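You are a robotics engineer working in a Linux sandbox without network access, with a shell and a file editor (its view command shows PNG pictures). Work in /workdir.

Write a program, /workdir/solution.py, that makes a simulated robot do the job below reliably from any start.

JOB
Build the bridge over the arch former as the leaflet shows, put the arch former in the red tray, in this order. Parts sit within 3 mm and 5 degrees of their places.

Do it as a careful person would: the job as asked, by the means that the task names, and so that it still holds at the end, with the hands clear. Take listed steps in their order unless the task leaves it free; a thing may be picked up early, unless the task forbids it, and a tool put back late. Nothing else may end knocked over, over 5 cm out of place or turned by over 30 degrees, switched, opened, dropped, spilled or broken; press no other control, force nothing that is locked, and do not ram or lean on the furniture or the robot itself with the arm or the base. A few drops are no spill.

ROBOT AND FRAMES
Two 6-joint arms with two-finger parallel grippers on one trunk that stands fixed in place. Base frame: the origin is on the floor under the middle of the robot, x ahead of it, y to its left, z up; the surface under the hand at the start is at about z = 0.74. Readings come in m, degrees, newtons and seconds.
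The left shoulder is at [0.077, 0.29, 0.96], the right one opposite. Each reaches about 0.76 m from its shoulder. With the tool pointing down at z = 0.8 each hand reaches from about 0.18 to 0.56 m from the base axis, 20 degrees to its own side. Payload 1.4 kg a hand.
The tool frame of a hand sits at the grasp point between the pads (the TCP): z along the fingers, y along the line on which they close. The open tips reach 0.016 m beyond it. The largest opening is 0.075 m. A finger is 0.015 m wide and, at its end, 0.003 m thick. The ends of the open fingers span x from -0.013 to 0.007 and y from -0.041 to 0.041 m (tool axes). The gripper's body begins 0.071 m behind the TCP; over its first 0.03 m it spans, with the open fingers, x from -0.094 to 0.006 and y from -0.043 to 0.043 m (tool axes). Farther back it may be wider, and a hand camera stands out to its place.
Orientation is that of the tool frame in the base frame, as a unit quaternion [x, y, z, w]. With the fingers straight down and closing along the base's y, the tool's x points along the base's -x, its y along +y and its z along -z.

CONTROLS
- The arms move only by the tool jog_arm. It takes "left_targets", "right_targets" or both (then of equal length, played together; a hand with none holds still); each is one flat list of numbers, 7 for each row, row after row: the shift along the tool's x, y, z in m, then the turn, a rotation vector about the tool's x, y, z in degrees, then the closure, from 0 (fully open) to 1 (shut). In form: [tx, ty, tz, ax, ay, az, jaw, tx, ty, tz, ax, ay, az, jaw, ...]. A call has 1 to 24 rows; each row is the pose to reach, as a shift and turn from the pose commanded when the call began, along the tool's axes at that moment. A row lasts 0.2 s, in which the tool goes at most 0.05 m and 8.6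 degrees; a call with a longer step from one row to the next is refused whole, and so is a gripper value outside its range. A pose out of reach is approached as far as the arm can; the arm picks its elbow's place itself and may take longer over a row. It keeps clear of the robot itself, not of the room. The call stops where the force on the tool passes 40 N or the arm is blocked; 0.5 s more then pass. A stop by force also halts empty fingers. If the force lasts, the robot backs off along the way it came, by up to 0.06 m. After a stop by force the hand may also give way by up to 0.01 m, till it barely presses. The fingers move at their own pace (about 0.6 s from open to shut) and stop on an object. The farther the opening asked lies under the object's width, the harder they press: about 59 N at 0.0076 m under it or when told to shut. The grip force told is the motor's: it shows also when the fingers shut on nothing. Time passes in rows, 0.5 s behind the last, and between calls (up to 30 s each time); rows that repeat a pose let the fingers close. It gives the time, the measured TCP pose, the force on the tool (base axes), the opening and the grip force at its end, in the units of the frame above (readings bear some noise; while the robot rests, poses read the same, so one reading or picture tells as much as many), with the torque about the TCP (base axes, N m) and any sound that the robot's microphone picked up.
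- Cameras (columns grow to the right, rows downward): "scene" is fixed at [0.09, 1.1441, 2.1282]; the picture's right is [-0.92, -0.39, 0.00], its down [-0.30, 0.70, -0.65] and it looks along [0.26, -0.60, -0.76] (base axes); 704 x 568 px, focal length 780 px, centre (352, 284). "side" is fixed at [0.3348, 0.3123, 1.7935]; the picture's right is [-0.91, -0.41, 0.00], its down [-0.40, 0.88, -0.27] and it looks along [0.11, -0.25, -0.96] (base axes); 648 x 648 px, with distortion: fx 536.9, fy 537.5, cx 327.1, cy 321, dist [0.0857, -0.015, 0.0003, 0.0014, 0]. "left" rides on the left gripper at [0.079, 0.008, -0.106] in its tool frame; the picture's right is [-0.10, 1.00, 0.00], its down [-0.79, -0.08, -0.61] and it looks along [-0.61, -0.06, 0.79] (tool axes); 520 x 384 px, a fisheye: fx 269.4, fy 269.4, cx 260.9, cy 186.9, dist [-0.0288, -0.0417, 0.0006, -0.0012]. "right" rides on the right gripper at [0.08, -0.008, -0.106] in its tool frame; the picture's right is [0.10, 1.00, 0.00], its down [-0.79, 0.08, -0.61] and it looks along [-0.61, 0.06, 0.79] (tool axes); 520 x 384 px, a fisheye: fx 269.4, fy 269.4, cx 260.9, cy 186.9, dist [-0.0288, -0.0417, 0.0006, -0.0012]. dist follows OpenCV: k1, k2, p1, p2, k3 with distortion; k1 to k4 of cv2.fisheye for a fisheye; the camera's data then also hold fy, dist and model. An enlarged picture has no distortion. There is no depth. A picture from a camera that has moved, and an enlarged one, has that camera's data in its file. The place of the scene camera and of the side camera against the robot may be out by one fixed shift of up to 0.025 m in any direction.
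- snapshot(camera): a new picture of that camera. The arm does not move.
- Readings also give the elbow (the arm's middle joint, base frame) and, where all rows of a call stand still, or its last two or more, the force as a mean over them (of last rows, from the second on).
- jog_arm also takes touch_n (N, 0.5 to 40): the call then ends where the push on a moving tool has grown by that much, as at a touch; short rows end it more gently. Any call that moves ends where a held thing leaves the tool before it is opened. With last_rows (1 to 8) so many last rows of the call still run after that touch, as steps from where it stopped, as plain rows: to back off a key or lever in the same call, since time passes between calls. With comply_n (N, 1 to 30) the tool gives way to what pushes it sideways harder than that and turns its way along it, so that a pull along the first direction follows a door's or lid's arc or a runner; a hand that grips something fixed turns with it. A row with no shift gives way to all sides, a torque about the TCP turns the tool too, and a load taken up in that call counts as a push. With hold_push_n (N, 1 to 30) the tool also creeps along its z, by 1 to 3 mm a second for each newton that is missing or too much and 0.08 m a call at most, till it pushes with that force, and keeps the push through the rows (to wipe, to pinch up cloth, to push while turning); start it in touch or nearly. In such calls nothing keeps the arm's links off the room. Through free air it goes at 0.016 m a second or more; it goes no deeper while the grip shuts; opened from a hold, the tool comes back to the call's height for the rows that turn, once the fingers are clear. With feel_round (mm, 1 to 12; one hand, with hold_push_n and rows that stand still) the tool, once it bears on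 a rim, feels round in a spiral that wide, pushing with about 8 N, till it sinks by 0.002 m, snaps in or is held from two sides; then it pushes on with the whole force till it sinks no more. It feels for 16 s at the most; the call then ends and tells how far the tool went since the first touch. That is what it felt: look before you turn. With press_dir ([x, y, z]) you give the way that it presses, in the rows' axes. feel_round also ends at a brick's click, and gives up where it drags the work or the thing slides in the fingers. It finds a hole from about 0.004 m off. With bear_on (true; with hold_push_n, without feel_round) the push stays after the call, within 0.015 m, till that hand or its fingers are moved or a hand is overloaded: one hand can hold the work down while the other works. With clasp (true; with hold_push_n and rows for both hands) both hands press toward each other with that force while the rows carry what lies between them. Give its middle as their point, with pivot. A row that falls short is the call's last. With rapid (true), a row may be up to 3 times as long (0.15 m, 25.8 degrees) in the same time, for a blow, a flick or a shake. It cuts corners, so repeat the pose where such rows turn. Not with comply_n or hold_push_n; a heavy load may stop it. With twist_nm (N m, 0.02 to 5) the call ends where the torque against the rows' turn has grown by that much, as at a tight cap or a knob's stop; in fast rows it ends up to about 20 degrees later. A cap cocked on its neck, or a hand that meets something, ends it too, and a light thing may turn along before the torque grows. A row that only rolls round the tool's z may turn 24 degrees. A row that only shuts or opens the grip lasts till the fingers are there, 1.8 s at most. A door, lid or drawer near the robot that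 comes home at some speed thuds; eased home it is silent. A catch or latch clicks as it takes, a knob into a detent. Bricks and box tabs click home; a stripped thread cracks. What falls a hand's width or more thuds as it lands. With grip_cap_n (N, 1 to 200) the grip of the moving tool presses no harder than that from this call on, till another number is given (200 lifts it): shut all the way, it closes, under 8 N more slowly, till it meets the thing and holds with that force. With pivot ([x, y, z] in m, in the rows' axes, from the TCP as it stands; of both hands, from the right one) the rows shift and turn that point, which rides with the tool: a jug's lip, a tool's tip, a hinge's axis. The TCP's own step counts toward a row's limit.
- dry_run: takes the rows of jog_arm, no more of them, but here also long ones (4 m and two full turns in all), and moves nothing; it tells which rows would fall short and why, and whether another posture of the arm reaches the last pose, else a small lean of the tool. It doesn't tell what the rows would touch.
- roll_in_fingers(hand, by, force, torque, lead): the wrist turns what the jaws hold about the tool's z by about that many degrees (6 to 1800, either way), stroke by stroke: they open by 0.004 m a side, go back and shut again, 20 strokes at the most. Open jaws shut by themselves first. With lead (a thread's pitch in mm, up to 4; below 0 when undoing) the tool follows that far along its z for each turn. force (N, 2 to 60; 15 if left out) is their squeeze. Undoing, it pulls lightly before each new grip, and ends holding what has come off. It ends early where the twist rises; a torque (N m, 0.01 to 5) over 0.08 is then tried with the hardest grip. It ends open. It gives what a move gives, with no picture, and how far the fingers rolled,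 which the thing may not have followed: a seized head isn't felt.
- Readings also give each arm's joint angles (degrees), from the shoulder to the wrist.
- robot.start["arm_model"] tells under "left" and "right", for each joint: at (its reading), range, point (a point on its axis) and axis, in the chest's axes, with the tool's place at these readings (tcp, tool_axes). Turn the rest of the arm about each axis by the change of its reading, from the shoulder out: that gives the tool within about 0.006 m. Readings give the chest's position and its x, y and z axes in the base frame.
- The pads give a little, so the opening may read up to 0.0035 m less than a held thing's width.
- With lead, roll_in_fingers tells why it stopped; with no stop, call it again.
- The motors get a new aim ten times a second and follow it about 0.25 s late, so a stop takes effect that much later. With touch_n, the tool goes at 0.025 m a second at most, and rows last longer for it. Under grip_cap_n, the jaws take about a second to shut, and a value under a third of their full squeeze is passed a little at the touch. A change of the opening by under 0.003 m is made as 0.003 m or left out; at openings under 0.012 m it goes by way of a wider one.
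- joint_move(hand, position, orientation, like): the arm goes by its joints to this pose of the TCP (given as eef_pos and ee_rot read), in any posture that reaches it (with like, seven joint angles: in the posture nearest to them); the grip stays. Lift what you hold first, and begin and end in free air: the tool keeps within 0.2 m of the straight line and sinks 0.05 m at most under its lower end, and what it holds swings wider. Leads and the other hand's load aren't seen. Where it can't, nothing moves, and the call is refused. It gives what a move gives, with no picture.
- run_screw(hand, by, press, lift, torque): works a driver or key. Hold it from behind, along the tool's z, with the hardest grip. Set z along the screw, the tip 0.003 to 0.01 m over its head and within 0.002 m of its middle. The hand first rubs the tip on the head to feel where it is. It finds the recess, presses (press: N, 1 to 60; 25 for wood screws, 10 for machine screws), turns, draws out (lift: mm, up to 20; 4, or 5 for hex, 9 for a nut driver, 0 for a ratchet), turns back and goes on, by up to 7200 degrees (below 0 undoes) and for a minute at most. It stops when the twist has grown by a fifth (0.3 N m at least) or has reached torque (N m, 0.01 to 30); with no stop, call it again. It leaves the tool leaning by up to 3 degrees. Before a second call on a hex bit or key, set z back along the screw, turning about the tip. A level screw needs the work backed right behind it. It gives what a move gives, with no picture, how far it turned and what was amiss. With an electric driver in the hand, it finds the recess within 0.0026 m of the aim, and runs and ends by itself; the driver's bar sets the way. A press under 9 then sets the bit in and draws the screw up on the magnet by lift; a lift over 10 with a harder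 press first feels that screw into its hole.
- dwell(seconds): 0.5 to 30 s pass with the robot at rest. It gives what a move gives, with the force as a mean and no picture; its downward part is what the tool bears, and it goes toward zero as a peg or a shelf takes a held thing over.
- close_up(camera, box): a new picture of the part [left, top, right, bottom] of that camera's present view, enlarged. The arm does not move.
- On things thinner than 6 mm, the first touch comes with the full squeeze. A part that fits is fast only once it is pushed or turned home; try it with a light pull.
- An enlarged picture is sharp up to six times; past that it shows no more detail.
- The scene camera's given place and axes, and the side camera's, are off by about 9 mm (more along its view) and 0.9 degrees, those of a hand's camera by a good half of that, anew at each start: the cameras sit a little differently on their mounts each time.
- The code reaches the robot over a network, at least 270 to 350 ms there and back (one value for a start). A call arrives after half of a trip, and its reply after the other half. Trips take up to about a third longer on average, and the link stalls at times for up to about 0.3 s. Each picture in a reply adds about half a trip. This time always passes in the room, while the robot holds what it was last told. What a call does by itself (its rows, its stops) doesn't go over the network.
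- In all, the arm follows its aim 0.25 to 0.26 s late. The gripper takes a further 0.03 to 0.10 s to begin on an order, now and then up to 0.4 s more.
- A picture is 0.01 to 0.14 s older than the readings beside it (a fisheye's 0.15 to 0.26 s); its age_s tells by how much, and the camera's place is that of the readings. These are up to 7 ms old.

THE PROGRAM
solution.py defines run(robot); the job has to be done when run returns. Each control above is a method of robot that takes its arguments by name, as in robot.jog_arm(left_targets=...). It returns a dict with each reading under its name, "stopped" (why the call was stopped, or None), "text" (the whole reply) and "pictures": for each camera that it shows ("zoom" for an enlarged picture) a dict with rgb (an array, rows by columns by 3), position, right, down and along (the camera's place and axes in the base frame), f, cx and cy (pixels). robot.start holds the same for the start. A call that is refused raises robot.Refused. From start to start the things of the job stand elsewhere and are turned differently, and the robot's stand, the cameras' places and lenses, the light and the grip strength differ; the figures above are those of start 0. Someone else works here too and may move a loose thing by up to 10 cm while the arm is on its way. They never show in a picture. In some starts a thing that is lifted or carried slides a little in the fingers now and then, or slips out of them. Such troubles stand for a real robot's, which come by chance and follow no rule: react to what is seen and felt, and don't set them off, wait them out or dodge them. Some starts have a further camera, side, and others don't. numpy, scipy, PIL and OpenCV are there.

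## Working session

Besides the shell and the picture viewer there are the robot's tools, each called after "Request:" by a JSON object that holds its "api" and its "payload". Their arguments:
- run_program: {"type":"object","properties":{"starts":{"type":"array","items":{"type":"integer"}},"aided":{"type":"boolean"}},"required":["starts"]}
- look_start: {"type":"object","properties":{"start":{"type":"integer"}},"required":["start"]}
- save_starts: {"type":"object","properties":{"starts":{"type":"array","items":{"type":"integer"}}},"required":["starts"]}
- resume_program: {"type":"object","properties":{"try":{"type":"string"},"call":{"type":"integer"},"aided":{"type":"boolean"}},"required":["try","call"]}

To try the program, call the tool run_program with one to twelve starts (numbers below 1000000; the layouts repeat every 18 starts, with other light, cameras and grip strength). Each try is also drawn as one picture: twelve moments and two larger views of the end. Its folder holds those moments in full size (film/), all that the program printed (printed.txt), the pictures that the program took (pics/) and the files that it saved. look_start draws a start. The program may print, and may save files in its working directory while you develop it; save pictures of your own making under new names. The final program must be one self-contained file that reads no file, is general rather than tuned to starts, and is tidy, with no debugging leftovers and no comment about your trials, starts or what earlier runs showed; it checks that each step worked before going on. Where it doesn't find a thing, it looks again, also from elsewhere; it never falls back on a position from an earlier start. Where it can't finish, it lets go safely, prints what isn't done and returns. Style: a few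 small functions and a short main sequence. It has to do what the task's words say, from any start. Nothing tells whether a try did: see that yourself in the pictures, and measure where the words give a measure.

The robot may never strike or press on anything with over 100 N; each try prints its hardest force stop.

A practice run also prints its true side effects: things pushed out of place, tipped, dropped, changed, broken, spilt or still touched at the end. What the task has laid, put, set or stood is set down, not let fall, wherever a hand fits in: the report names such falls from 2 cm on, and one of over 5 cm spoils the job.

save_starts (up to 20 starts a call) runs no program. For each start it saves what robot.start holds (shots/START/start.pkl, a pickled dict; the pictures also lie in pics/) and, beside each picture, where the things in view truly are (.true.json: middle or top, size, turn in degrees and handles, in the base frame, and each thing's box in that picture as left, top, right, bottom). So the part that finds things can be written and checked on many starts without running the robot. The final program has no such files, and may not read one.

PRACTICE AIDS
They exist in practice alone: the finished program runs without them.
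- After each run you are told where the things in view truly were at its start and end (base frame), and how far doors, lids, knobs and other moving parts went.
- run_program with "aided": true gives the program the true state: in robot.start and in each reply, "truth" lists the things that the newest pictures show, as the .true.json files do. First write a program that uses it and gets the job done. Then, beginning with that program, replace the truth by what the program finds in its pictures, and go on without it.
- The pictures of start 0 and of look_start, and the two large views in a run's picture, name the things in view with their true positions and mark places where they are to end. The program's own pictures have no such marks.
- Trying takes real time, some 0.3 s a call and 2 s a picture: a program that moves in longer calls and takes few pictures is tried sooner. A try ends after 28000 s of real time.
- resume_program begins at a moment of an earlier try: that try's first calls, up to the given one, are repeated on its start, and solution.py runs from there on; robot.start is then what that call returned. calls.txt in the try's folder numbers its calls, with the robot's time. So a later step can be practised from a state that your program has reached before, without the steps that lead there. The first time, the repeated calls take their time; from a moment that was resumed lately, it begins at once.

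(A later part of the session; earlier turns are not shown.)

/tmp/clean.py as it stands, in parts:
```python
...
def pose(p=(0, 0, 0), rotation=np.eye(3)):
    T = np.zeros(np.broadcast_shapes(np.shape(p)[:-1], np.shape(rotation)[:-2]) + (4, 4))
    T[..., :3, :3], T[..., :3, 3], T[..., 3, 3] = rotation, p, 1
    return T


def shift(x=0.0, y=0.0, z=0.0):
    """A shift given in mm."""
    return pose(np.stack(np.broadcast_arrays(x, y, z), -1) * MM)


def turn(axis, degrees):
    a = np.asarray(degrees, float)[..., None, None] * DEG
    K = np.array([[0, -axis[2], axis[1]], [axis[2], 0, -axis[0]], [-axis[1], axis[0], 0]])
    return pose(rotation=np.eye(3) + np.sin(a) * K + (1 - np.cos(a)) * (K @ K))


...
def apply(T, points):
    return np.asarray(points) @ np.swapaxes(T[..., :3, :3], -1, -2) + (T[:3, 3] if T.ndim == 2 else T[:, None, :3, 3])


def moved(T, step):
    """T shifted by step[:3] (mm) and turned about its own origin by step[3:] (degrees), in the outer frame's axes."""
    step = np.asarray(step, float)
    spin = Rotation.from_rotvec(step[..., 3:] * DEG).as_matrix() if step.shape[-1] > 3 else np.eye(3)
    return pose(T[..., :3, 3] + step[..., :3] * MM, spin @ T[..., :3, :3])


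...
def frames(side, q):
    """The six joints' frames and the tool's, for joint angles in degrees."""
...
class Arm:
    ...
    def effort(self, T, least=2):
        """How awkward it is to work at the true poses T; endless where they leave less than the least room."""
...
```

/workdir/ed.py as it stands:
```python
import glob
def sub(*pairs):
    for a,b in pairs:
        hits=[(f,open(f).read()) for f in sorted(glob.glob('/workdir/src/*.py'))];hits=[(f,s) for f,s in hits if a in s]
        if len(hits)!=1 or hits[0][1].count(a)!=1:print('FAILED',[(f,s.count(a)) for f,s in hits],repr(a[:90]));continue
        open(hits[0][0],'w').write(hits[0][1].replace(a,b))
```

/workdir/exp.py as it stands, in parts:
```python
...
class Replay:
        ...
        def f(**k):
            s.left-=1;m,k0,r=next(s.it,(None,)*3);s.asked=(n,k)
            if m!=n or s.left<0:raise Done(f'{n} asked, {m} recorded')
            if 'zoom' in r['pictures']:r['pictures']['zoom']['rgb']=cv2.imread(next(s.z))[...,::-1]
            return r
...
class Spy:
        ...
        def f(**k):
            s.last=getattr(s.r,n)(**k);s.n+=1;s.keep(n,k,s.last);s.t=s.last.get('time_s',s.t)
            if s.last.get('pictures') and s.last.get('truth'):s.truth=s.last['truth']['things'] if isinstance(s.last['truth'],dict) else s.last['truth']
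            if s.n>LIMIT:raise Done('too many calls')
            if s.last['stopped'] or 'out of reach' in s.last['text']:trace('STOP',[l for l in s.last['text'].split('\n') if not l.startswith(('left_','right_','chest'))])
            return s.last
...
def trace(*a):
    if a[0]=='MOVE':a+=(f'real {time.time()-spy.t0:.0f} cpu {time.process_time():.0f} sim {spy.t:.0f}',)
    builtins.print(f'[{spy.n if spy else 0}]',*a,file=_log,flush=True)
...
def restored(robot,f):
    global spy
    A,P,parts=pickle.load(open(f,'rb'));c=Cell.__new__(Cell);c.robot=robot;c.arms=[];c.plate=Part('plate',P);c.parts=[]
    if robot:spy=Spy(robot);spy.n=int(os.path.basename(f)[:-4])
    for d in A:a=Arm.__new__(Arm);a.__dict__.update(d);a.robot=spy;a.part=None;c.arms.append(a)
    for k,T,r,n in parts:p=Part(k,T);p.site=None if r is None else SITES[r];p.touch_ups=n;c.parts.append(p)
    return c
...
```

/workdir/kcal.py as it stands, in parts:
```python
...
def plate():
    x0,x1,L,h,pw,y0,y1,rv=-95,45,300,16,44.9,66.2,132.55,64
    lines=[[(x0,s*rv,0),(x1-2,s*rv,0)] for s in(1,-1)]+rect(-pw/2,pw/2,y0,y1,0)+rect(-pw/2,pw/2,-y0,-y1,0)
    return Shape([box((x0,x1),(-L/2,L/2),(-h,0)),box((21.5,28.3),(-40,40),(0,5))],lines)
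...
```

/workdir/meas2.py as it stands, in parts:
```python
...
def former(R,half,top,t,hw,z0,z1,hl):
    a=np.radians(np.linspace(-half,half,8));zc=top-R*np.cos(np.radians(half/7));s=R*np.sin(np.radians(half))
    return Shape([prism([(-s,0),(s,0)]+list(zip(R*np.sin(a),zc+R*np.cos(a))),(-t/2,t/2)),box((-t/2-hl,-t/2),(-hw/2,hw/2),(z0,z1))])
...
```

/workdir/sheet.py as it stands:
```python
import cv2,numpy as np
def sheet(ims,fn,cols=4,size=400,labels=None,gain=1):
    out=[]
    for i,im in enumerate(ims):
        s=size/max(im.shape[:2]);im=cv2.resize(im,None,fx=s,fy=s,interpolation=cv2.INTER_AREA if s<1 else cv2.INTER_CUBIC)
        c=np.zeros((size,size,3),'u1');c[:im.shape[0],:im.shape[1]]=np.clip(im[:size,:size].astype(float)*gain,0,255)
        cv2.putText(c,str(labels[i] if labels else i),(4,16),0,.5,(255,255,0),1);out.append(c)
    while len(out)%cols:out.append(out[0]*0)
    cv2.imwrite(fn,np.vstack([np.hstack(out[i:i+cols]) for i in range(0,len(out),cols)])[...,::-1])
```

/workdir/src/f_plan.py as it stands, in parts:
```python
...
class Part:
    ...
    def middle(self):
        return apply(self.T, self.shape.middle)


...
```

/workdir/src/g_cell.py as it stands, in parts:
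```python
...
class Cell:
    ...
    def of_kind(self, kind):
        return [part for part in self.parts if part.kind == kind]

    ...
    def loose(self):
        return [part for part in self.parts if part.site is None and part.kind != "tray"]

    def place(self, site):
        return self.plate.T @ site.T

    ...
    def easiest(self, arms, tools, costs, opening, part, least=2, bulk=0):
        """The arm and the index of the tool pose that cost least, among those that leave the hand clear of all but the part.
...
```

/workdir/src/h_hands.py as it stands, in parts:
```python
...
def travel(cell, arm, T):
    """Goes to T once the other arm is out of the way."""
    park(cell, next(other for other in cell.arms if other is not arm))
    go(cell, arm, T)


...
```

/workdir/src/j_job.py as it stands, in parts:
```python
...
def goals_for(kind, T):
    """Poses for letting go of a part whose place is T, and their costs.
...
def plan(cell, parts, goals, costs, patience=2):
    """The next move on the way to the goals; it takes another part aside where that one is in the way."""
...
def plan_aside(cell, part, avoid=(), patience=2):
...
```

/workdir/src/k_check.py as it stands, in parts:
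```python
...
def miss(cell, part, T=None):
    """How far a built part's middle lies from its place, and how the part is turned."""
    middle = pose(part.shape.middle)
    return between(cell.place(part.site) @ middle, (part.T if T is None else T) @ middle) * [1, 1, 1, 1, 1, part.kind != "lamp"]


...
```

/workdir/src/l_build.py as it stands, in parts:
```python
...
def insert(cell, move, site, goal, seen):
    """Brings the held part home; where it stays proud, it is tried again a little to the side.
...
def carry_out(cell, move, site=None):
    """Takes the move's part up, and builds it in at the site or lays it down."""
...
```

```bash
cd /workdir && cat > /tmp/e.py <<'E'
from ed import sub
sub(('x, y = 1.5 - slope / 40 + min','x, y = 0.8 - slope / 80 + min'),
('not -1.1 < miss(cell, part)[0] < 2.5','not -1.3 < miss(cell, part)[0] < 1.9'),
('''def fill(cell, site):
''','''def turn_former(cell, former):
    """Turns the former by a push at the farther end of its arch: far back, with its handle away, no grasp gets at it."""
    shoulder = frames(np.copysign(1, former.middle[1]), AHEAD)[0][:3, 3]
    point = max(apply(former.T, box([20], (-52, 52), [24]) * MM), key=lambda end: np.linalg.norm(end - shoulder))
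    leans, yaws = np.mgrid[45:81:5, -90:91:30].reshape(2, -1)
    tools = pose(point) @ turn(Y, -leans) @ turn(Z, yaws) @ DOWN @ shift(z=-16)
    ready, end = (moved(tools, distance * former.T[:3, 0]) for distance in (15, -45))
    if choice := cell.easiest(cell.arms, ready, [arm.effort(end) for arm in cell.arms], 0, former):
        arm, index = choice
        trace("TURN", arm.name, leans[index], yaws[index])
        arm.opening = 0
        travel(cell, arm, shift(z=35) @ ready[index])
        for T in (ready[index], end[index], ready[index]):
            arm.move(T, pace=4, touching=True)


def fill(cell, site):
'''),
('''    if aside:
        carry_out(cell, plan_aside(cell, aside[0]))
    else:
        parts = there[:1] or [part for part in cell.loose() if part.kind == kind]
        carry_out(cell, plan(cell, parts, *goals_for(kind, cell.place(site))), site)
''','''    if aside:
        return carry_out(cell, plan_aside(cell, aside[0]))
    parts = there[:1] or [part for part in cell.loose() if part.kind == kind]
    try:
        move = plan(cell, parts, *goals_for(kind, cell.place(site)))
    except Trouble:
        if kind == "former" and parts[0].T[0, 0] < -0.7:
            turn_former(cell, parts[0])
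        raise
    carry_out(cell, move, site)
'''))
E
PYTHONPATH=. python3 /tmp/e.py; cat > t_turn.py <<'E'
import sys;sys.path.insert(0,'/workdir')
import exp
from exp import *
c=restored(None,'/workdir/runs/037_start241/snaps/88.pkl');f=c.of_kind('former')[0]
exp.travel=lambda *a:None;Arm.move=lambda *a,**k:None
print(f.T[:3,3],f.T[:3,0]);turn_former(c,f)
for x,y,a in((700,-170,195),(720,-170,200),(690,0,180),(710,0,190),(670,0,180),(720,-300,180),(700,200,170)):
    f.T=shift(x+c.plate.T[0,3]/MM-630,y,740 if abs(y-50)>170 or x>700 else 756)@turn(Z,a);print(x,y,a,end=' ');turn_former(c,f);print()
E
export OMP_NUM_THREADS=1 OPENBLAS_NUM_THREADS=1; python3 t_turn.py | grep -v '^$'; echo '{"241": {"snap": "037_start241/snaps/88.pkl", "step": 1}}' > resume.json
```

```text
[ 0.68 -0.18  0.74] [-1.   -0.01  0.  ]
[0] TURN right 45 90
700 -170 195 [0] TURN right 45 90
720 -170 200 [0] TURN right 45 -90
690 0 180 [0] TURN right 50 -60
710 0 190 [0] TURN right 55 -90
670 0 180 [0] TURN right 55 90
720 -300 180 [0] TURN right 45 90
700 200 170 [0] TURN left 45 -90
```

Request:
{"api": "resume_program", "payload": {"try": "037_start241", "call": 88, "aided": true}}

```text
start 241: the program ran to its end; ended at 1451 s after 569 calls; force stops 0; side effects: none; picture: runs/038_start241/film.png
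truly, at the start (base frame, m): abutment block middle [0.419, -0.24, 0.764], turned -28.0 degrees; abutment block middle [0.442, -0.428, 0.764], turned -101.0 degrees; arch stone middle [0.472, 0.078, 0.753], turned -134.0 degrees; arch stone middle [0.56, 0.332, 0.753], turned 8.0 degrees; arch stone middle [0.476, 0.281, 0.753], turned -178.0 degrees; arch stone middle [0.398, 0.254, 0.753], turned -20.0 degrees; arch stone middle [0.395, 0.506, 0.753], turned 45.0 degrees; arch stone middle [0.501, 0.5, 0.753], turned -61.0 degrees; keystone middle [0.486, 0.354, 0.753], turned 121.0 degrees; bridge pier middle [0.476, -0.057, 0.772], turned 58.0 degrees; bridge pier middle [0.366, -0.32, 0.772], turned -164.0 degrees; road deck middle [0.396, 0.059, 0.749], turned -88.0 degrees; model lamp post middle [0.357, -0.132, 0.77], turned 30.0 degrees; arch former middle [0.689, -0.116, 0.784], turned 88.0 degrees; red tray top [0.599, -0.341, 0.744], turned 10.0 degrees; red tray middle [0.599, -0.341, 0.752], turned 10.0 degrees
truly, at the end (base frame, m): abutment block middle [0.63, -0.05, 0.774], turned -90.0 degrees; abutment block middle [0.63, 0.15, 0.774], turned 90.0 degrees; arch stone middle [0.631, -0.022, 0.795], turned 90.0 degrees; arch stone middle [0.63, 0.023, 0.825], turned -90.0 degrees; arch stone middle [0.629, 0.1, 0.813], turned -90.0 degrees; arch stone middle [0.628, 0.076, 0.825], turned 90.0 degrees; arch stone middle [0.629, 0.12, 0.795], turned 90.0 degrees; arch stone middle [0.628, -0.001, 0.813], turned 90.0 degrees; keystone middle [0.63, 0.05, 0.83], turned 90.0 degrees; bridge pier middle [0.63, 0.168, 0.822], turned 89.0 degrees; bridge pier middle [0.63, -0.067, 0.822], turned -90.0 degrees; road deck middle [0.629, 0.05, 0.854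], turned -90.0 degrees; model lamp post middle [0.629, 0.05, 0.884], turned 60.0 degrees; arch former middle [0.586, -0.347, 0.774], turned -80.0 degrees; red tray top [0.599, -0.341, 0.744], turned 10.0 degrees; red tray middle [0.599, -0.341, 0.752], turned 10.0 degrees
The bridge stands and the former lies in the tray.
```

```bash
cd /workdir && ls && cat resume.json && wc -l src/* && ls runs | tail -15
```

```text
__pycache__
build.py
cells
clean204.py
clean204b.py
clean204c.py
clean204d.py
col1.py
deckcal.py
deckw.py
det.py
dev0.py
dr.sh
e1.py
e2.py
e3.py
ed.py
exp.py
f.sh
fing1.py
fing2.py
fits.py
k3.py
kcal.pkl
kcal.py
kcal2.py
kin0.py
lagfit.py
lampcal.py
lay.py
lg.sh
lib.py
main_inject.py
main_run.py
margins.py
meas1.py
meas2.py
meas3.py
meas4.py
mock.py
mont.py
moved.py
moves.py
old
pics
pics.py
pullcal.py
pushtest.py
q1.py
q2.py
q3.py
restcal.py
resume.json
runs
seeded_run.py
sheet.py
shots
slips.py
solution.py
src
standing.py
start0
stats.py
stats2.py
stats3.py
stats4.py
stats5.py
survey_collect.py
t1.py
t2.py
t3.py
t4.py
t5.py
t_far.py
t_hold.py
t_lean.py
t_lean2.py
t_pull.py
t_pull2.py
t_rival.py
t_turn.py
tr.py
v0.py
v1.py
views
vis0.py
x_pull.py
{"241": {"snap": "037_start241/snaps/88.pkl", "step": 1}}
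  141 src/a_geom.py
   96 src/b_shapes.py
  125 src/c_vision.py
  258 src/d_arm.py
  192 src/f_plan.py
   76 src/g_cell.py
  159 src/h_hands.py
    5 src/head.txt
  207 src/i_find.py
   71 src/j_job.py
  197 src/k_check.py
  246 src/l_build.py
   63 src/m_main.py
 1836 total
035_start224
035_start225
036_start222
037_start236
037_start239
037_start240
037_start241
037_start242
037_start243
037_start245
037_start247
037_start248
037_start249
038_start241
replay
```

```bash
cd /workdir && cat src/head.txt src/a_geom.py src/b_shapes.py src/c_vision.py
```

```text
"""Builds the toy arch bridge over its former in the leaflet's order, then draws the former out and lays it in the red tray.

Everything is measured with the hand cameras, by fitting the parts' known shapes to the edges in the pictures; the same
fits teach each arm how far it truly is from its readings. The job itself is listed in STEPS, at the end.
"""
import collections
import contextlib
import functools
import itertools

import cv2
import numpy as np
from scipy import ndimage
from scipy.spatial import ConvexHull
from scipy.spatial.transform import Rotation

MM = 0.001
DEG = np.pi / 180
X, Y, Z = np.eye(3)
TABLE_Z, PLATE_Z = 0.74, 0.756


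class Trouble(Exception):
    """A step did not work out; the text says what was seen or felt."""


# ---------------------------------------------------------------- poses: 4 x 4 matrices, single or stacked

def pose(p=(0, 0, 0), rotation=np.eye(3)):
    T = np.zeros(np.broadcast_shapes(np.shape(p)[:-1], np.shape(rotation)[:-2]) + (4, 4))
    T[..., :3, :3], T[..., :3, 3], T[..., 3, 3] = rotation, p, 1
    return T


def shift(x=0.0, y=0.0, z=0.0):
    """A shift given in mm."""
    return pose(np.stack(np.broadcast_arrays(x, y, z), -1) * MM)


def turn(axis, degrees):
    a = np.asarray(degrees, float)[..., None, None] * DEG
    K = np.array([[0, -axis[2], axis[1]], [axis[2], 0, -axis[0]], [-axis[1], axis[0], 0]])
    return pose(rotation=np.eye(3) + np.sin(a) * K + (1 - np.cos(a)) * (K @ K))


def inv(T):
    R = np.swapaxes(T[..., :3, :3], -1, -2)
    return pose(-(R @ T[..., :3, 3:])[..., 0], R)


def apply(T, points):
    return np.asarray(points) @ np.swapaxes(T[..., :3, :3], -1, -2) + (T[:3, 3] if T.ndim == 2 else T[:, None, :3, 3])


def moved(T, step):
    """T shifted by step[:3] (mm) and turned about its own origin by step[3:] (degrees), in the outer frame's axes."""
    step = np.asarray(step, float)
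    spin = Rotation.from_rotvec(step[..., 3:] * DEG).as_matrix() if step.shape[-1] > 3 else np.eye(3)
    return pose(T[..., :3, 3] + step[..., :3] * MM, spin @ T[..., :3, :3])


def pivoted(T, point, axis, degrees):
    """T turned about a point, both given in the outer frame."""
    return pose(point) @ turn(axis, degrees) @ pose(-point) @ T


def between(A, B):
    """The step that takes A to B."""
    spin = Rotation.from_matrix(B[..., :3, :3] @ np.swapaxes(A[..., :3, :3], -1, -2))
    return np.concatenate([(B[..., :3, 3] - A[..., :3, 3]) / MM, spin.as_rotvec() / DEG], -1)


def apart(A, B):
    """Distance in mm and angle in degrees between two poses."""
    step = between(A, B)
    return np.linalg.norm(step[..., :3], axis=-1), np.linalg.norm(step[..., 3:], axis=-1)


def unit(v):
    return v / np.maximum(np.linalg.norm(v, axis=-1, keepdims=True), 1e-12)


# ---------------------------------------------------------------- bodies made of convex solids

def box(x, y, z):
    return np.array(list(itertools.product(x, y, z)), float)


def prism(length, outline):
    """An outline in (y, z), drawn out along x."""
    return np.array([(x, y, z) for x in (-length / 2, length / 2) for y, z in outline], float)


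def lathe(outline, x=0.0, y=0.0, sides=16):
    """An outline in (radius, z), turned about an upright axis."""
    angles = np.arange(sides) * 2 * np.pi / sides
    return np.array([(x + r * np.cos(a), y + r * np.sin(a), z) for r, z in outline for a in angles])


class Body:
    """Convex solids as their corners and face planes; the counts tell how many belong to each solid."""

    def __init__(self, corners, planes, corner_counts, plane_counts):
        self.corners, self.planes = corners, planes
        self.corner_counts, self.plane_counts = list(corner_counts), list(plane_counts)
        self.first_corner = np.cumsum([0] + self.corner_counts[:-1])
        self.first_plane = np.cumsum([0] + self.plane_counts[:-1])

    @staticmethod
    def of(*solids):
        """From corner lists in mm."""
        planes = [np.unique(ConvexHull(solid * MM).equations.round(7), axis=0) for solid in solids]
        return Body(np.vstack(solids) * MM, np.vstack(planes), map(len, solids), map(len, planes))

    @staticmethod
    def joined(bodies):
        return Body(np.vstack([b.corners for b in bodies]), np.vstack([b.planes for b in bodies]),
                    sum((b.corner_counts for b in bodies), []), sum((b.plane_counts for b in bodies), []))

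    def at(self, T):
        return Body(apply(T, self.corners), self.planes @ inv(T), self.corner_counts, self.plane_counts)

    def solids(self):
        return np.split(self.corners, self.first_corner[1:])

    def heights(self, points):
        return points @ self.planes[:, :3].T + self.planes[:, 3]

    def gaps(self, other):
        """Clearance in mm from each of the other's solids, along the best face normal; below zero where they overlap."""
        def beyond(a, b):
            lowest = np.minimum.reduceat(a.heights(b.corners), b.first_corner, axis=0)
            return np.maximum.reduceat(lowest, a.first_plane, axis=1)
        return np.maximum(beyond(self, other), beyond(other, self).T).min(1) / MM

    def gap(self, other):
        return self.gaps(other).min()

    def hides(self, points, eye):
        """Which of the points cannot be seen from the eye."""
        a, b = self.heights(points) + 0.15 * MM, self.heights(eye) + 0.15 * MM
        with np.errstate(divide="ignore", invalid="ignore"):
            t = a / (a - b)
        enter = np.maximum.reduceat(np.where(a > b, t, 0), self.first_plane, axis=1).clip(0)
        leave = np.minimum.reduceat(np.where(a < b, t, 1), self.first_plane, axis=1).clip(None, 1)
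        return (enter < leave).any(1)


class Shape:
    """A thing's solids as (colour, corners in mm), with their edges and with the lines that show on them."""

    def __init__(self, solids, lines=()):
        self.solids, self.lines = [(colour, corners * MM) for colour, corners in solids], lines
        self.body = Body.of(*(corners for _, corners in solids))
        self.middle = (self.solids[0][1].min(0) + self.solids[0][1].max(0)) / 2
        edges = [(a * MM, b * MM, 0 * Z, 0 * Z) for a, b in lines]
        for _, corners in self.solids:
            hull = ConvexHull(corners)
            normal = hull.equations[:, :3]
            for face, side in itertools.product(range(len(normal)), range(3)):
                other = hull.neighbors[face, side]
                if other > face and normal[face] @ normal[other] < 0.9995:
                    edges.append((*corners[np.delete(hull.simplices[face], side)], normal[face], normal[other]))
        self.start, self.end, self.left, self.right = map(np.array, zip(*edges))
        self.smooth = (self.left * self.right).sum(1) > 0.9


# ---------------------------------------------------------------- the kit, in mm: x across the bridge, y along it, z up

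def peg(x, y, z, height):
    return "tan", lathe([(3, z), (3, z + height - 3), (1.5, z + height)], x, y)


def loop(points):
    return list(zip(points, np.roll(points, 1, axis=0)))


def hole(x, y, z):
    return loop(lathe([(3.5, z)], x, y, 12))


def rectangle(x, y, z):
    return box(x, y, [z])[[0, 1, 3, 2]]


FACETS = np.linspace(-62.7, 62.7, 8) * DEG
WEDGE = prism(44, [(-11.25, 0), (11.25, 0), (15.65, 25.8), (-15.65, 25.8)])
SHAPES = {
    "plate": Shape([("green", box((-95, 45), (-150, 150), (-16, 0))), ("tan", box((21.5, 28.3), (-40, 40), (0, 5)))],
                   [line for s in (1, -1) for line in loop(rectangle((-22.45, 22.45), (66.2 * s, 132.55 * s), 0))]
                   + [box((-95, 43), [64 * s], [0]) for s in (1, -1)]),
    "former": Shape([("orange", prism(40, [(-65.7, 0), (65.7, 0), *zip(74 * np.sin(FACETS), 74 * np.cos(FACETS) - 12.6)])),
                     ("orange", box((-85, -20), (-11, 11), (1, 25)))]),
    "abutment": Shape([("grey", prism(44, [(-32.7, 0), (32.7, 0), (32.7, 39.2), (-9.2, 39.2), (-32.7, 27.3)])),
                       peg(11, 17.85, 39.2, 8.3), peg(-11, 17.85, 39.2, 8.3)]),
    "stone": Shape([("tan", WEDGE)]),
    "keystone": Shape([("red", WEDGE)]),
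    "pier": Shape([("tan", box((-22, 22), (-12.9, 12.9), (0, 55.6))), peg(0, 0, 55.6, 9)], hole(11, 0, 0) + hole(-11, 0, 0)),
    "deck": Shape([("slate", box((-25.3, 25.3), (-140, 140), (0, 8.7))), peg(0, 0, 8.7, 9.8)]
                  + [("tan", box((21 * s, 25.3 * s), (-140, 140), (8.7, 17))) for s in (1, -1)],
                  hole(0, 117.6, 8.7) + hole(0, -117.6, 8.7)),
    "lamp": Shape([("bottle", lathe([(9.15, 0), (9.15, 11.8), (2.7, 16.5)])), ("bottle", lathe([(2.7, 16.5), (2.7, 40.7)])),
                   ("", lathe([(2.7, 40.7), (7.1, 44.5), (7.1, 55.6), (0, 61.6)]))]),
    "tray": Shape([("red", box((-95, 95), (-80, 80), (0, 4)))]
                  + [("red", box((-95, 95), (76 * s, 80 * s), (0, 25))) for s in (1, -1)]
                  + [("red", box((91 * s, 95 * s), (-80, 80), (0, 25))) for s in (1, -1)]),
}
TABLE = Body.of(box((100, 1300), (-1000, 1000), (640, TABLE_Z / MM)))
LEAFLET = Body.of(box((180, 400), (-230, 230), (-16, 300)))


# ---------------------------------------------------------------- the hand, in the tool frame

def finger_solids(side, width):
    def section(z, back, thickness):
        inner = width / 2 - 0.14 + (16 - z) * 0.034
        return box((back, 6), (side * inner, side * (inner + thickness)), [z])
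    sections = [section(16, -6.8, 3.2), section(-8, -26.6, 5.5), section(-28, -43.1, 13.7),
                np.vstack([section(-48, -90, 21), section(-66, -92, 23)])]
    return [np.vstack(pair) for pair in zip(sections, sections[1:])]


FINGERS = {side: Body.of(*finger_solids(side, 0)) for side in (1, -1)}
PALM = Body.of(box((-94, 8), (-50, 50), (-87, -56)), box((-94, -14), (-30, 30), (-102, -87)),
               box((-74, -14), (-30, 30), (-198, -102)))
CAMERA = Body.of(box((-14, 80), (-14, 14), (-124, -106)),
                 apply(turn(Y, -37.6), box((-15, 15), (-24, 24), (-15, 15))) + [86.5, 0, -115.5])
WRIST = Body.of(box((-35, 97), (-35, 35), (-32, 110)))


def fingers(widths):
    return [FINGERS[side].at(shift(y=side * width / 2)) for side in (1, -1) for width in np.ravel(widths)]


def finger_outline(width):
    """The lines that bound the fingers in the hand camera's picture."""
    lines = []
    for side in (1, -1):
        tip, middle = finger_solids(side, width)[:2]
        path = [middle[7], tip[7], tip[3], tip[2], tip[0], middle[4]]
        lines += zip(path, path[1:])
    return Shape([("", box((-94, -74), (-15, 15), (-102, -87)))], lines)


# ---------------------------------------------------------------- pictures

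class View:
    """A pinhole picture, taken from the camera pose T."""

    def __init__(self, picture, T):
        self.image = picture["rgb"].astype(np.float32)
        self.f, self.centre, self.T = picture["f"], np.array([picture["cx"], picture["cy"]]), T
        self.size = np.array(self.image.shape[1::-1])

    def project(self, points):
        """Pixels and depths."""
        c = apply(inv(self.T), points)
        depth = np.maximum(c[..., 2:], MM)
        return c[..., :2] / depth * self.f + self.centre, depth[..., 0]


def edge_points(shape, T, view, blockers, spacing=5):
    """Points along the visible edges of a shape: their pixels, the pixels' normals, and how a step of T moves them."""
    eye = view.T[:3, 3]
    sight = apply(inv(T), eye) - shape.start
    left, right = (sight * shape.left).sum(1) >= 0, (sight * shape.right).sum(1) >= 0
    edges = np.flatnonzero(np.where(shape.smooth, left ^ right, left | right))
    span = shape.end - shape.start
    reach = np.maximum(np.linalg.norm(sight - span / 2, axis=1), 0.08)
    count = np.maximum(np.linalg.norm(span, axis=1) / reach * view.f / spacing, 1).astype(int)[edges]
    edge = np.repeat(edges, count)
    local = shape.start[edge] + span[edge] * np.concatenate([(np.arange(n) + 0.5) / n for n in count])[:, None]
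    points = apply(T, local)
    pixels, depth = view.project(points)
    keep = np.flatnonzero((pixels > 4).all(1) & (pixels < view.size - 5).all(1) & (depth > 0.03))
    keep = keep[~Body.joined([shape.body.at(T), *blockers]).hides(points[keep], eye)]
    edge, points, pixels, depth = edge[keep], points[keep], pixels[keep], depth[keep]

    across = unit(np.cross(span[edge] @ T[:3, :3].T, points - eye))
    flat = across @ view.T[:3, :2]
    gain = view.f / depth / np.maximum(np.linalg.norm(flat, axis=1), 0.1)
    slopes = np.hstack([across * MM, np.cross(points - T[:3, 3], across) * DEG]) * gain[:, None]
    return pixels, unit(flat), slopes


def edge_strengths(view, pixels, normals, reach):
    """How clearly an edge shows at each whole-pixel offset along the normals."""
    offsets = np.arange(-reach - 2, reach + 3)
    tangents = normals[:, ::-1] * [1, -1]
    grid = (pixels[:, None, None] + normals[:, None, None] * offsets[:, None, None]
            + tangents[:, None, None] * np.linspace(-3, 3, 5)[:, None]).astype(np.float32)
    profile = cv2.remap(view.image, grid.reshape(len(pixels), -1, 2), None, cv2.INTER_LINEAR, borderMode=cv2.BORDER_REPLICATE)
    profile = profile.reshape(len(pixels), len(offsets), 5, 3).mean(2)
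    return np.linalg.norm(ndimage.gaussian_filter1d(profile, 1.1, axis=1, order=1), axis=2)[:, 2:-2]


def crests(strength):
    """Weights from 0 to 1 at the maxima of the edge strengths, and the maxima's exact offsets."""
    a, b, c = strength[:, :-2], strength[:, 1:-1], strength[:, 2:]
    offsets = np.arange(b.shape[1]) - b.shape[1] // 2 + np.clip(0.5 * (a - c) / np.minimum(a - 2 * b + c, -1e-6), -1, 1)
    return ((b >= a) & (b > c)) * b * b / (b * b + 9), offsets


class Fit:
    """Where a shape's edges lie best on those of a picture, from a guess that is good to `spread` (mm, degrees) along the axes."""

    ALIKE = 8                    # about so many neighbouring points err alike, and so count as one

    def __init__(self, shape, guess, view, spread, blockers=(), axes=np.eye(3)):
        self.shape, self.guess, self.view, self.blockers = shape, guess, view, blockers
        self.spread = np.kron(np.eye(2), axes) * np.repeat(spread, 6 // len(spread))
        self.T, self.score, self.information, self.count = guess, 0.0, np.zeros((6, 6)), 0
        for reach, trials in ((None, 40), (8, 8), (4, 1), (4, 1)):
            if not self.improve(reach, trials):
                break

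    def improve(self, reach, trials):
        pixels, normals, slopes = edge_points(self.shape, self.T, self.view, self.blockers)
        self.count = len(pixels)
        if self.count < 15:
            self.score = 0.0
            return False
        play = np.linalg.norm(slopes @ self.spread, axis=1).mean()
        reach = reach or int(np.clip(2.5 * play, 6, 60))
        weights, offsets = crests(edge_strengths(self.view, pixels, normals, reach))
        best = np.argsort(-weights, axis=1)[:, :max(2, reach // 4)]
        weights, offsets = np.take_along_axis(weights, best, 1), np.take_along_axis(offsets, best, 1)
        prior, drift = np.linalg.inv(self.spread @ self.spread.T), between(self.guess, self.T)

        def support(steps, blur):
            misses = offsets - (steps @ slopes.T)[..., None]
            near = weights / (1 + (misses / blur) ** 2) ** 2
            return near, 0.5 * near.max(-1).sum(-1) - 0.5 * ((steps + drift) @ prior * (steps + drift)).sum(-1)

        steps = np.random.default_rng(0).normal(size=(10 * trials, 6)) @ self.spread.T * min(1, 0.4 * reach / play)
        steps[0] = 0
        if trials > 1:
            steps = steps[np.r_[0, np.argsort(-support(steps, reach / 4)[1])[:trials // 3]]]
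        steps = steps[:trials]
        for blur in np.geomspace(reach / 3, 1.2, 7):
            near = support(steps, blur)[0]
            share = near.max(-1) / blur ** 2 / (self.ALIKE if trials == 1 else 1)
            goal = (near ** 2 * offsets).sum(-1) / np.maximum((near ** 2).sum(-1), 1e-12)
            information = np.einsum("tn,ni,nj->tij", share, slopes, slopes, optimize=True)
            steps = np.linalg.solve(information + prior, ((share * goal) @ slopes - prior @ drift)[..., None])[..., 0]
        near, merit = support(steps, 1.5)
        winner = merit.argmax()
        self.T, self.information = moved(self.T, steps[winner]), information[winner]
        self.score = float(near[winner].max(-1).mean())
        return True

    @property
    def proof(self):
        """How many more points lie on edges than would by chance."""
        return (self.score - 0.3) * self.count

    def or_better(self, guesses, spread, margin):
        """The best fit from other guesses if it has `margin` times the proof, else this one."""
        other = max((Fit(self.shape, T, self.view, spread, self.blockers) for T in guesses), key=lambda fit: fit.proof)
        return other if other.score > 0.58 and other.proof > margin * self.proof else self


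def best_fit(shape, guess, view, spread, blockers=(), widenings=(1, 2.5, 5), axes=np.eye(3), others=()):
    """Tries ever wider spreads, and the other guesses; each of these has to fit clearly better."""
    tries = [(rank, guess, factor) for rank, factor in enumerate(widenings)] + [(1.2, other, widenings[1]) for other in others]
    fits = [(rank, Fit(shape, T, view, np.multiply(spread, factor), blockers, axes)) for rank, T, factor in tries]
    return max(fits, key=lambda tried: tried[1].score - tried[0] * (0.03 + 4 / (tried[1].count + 1)))[1]
```

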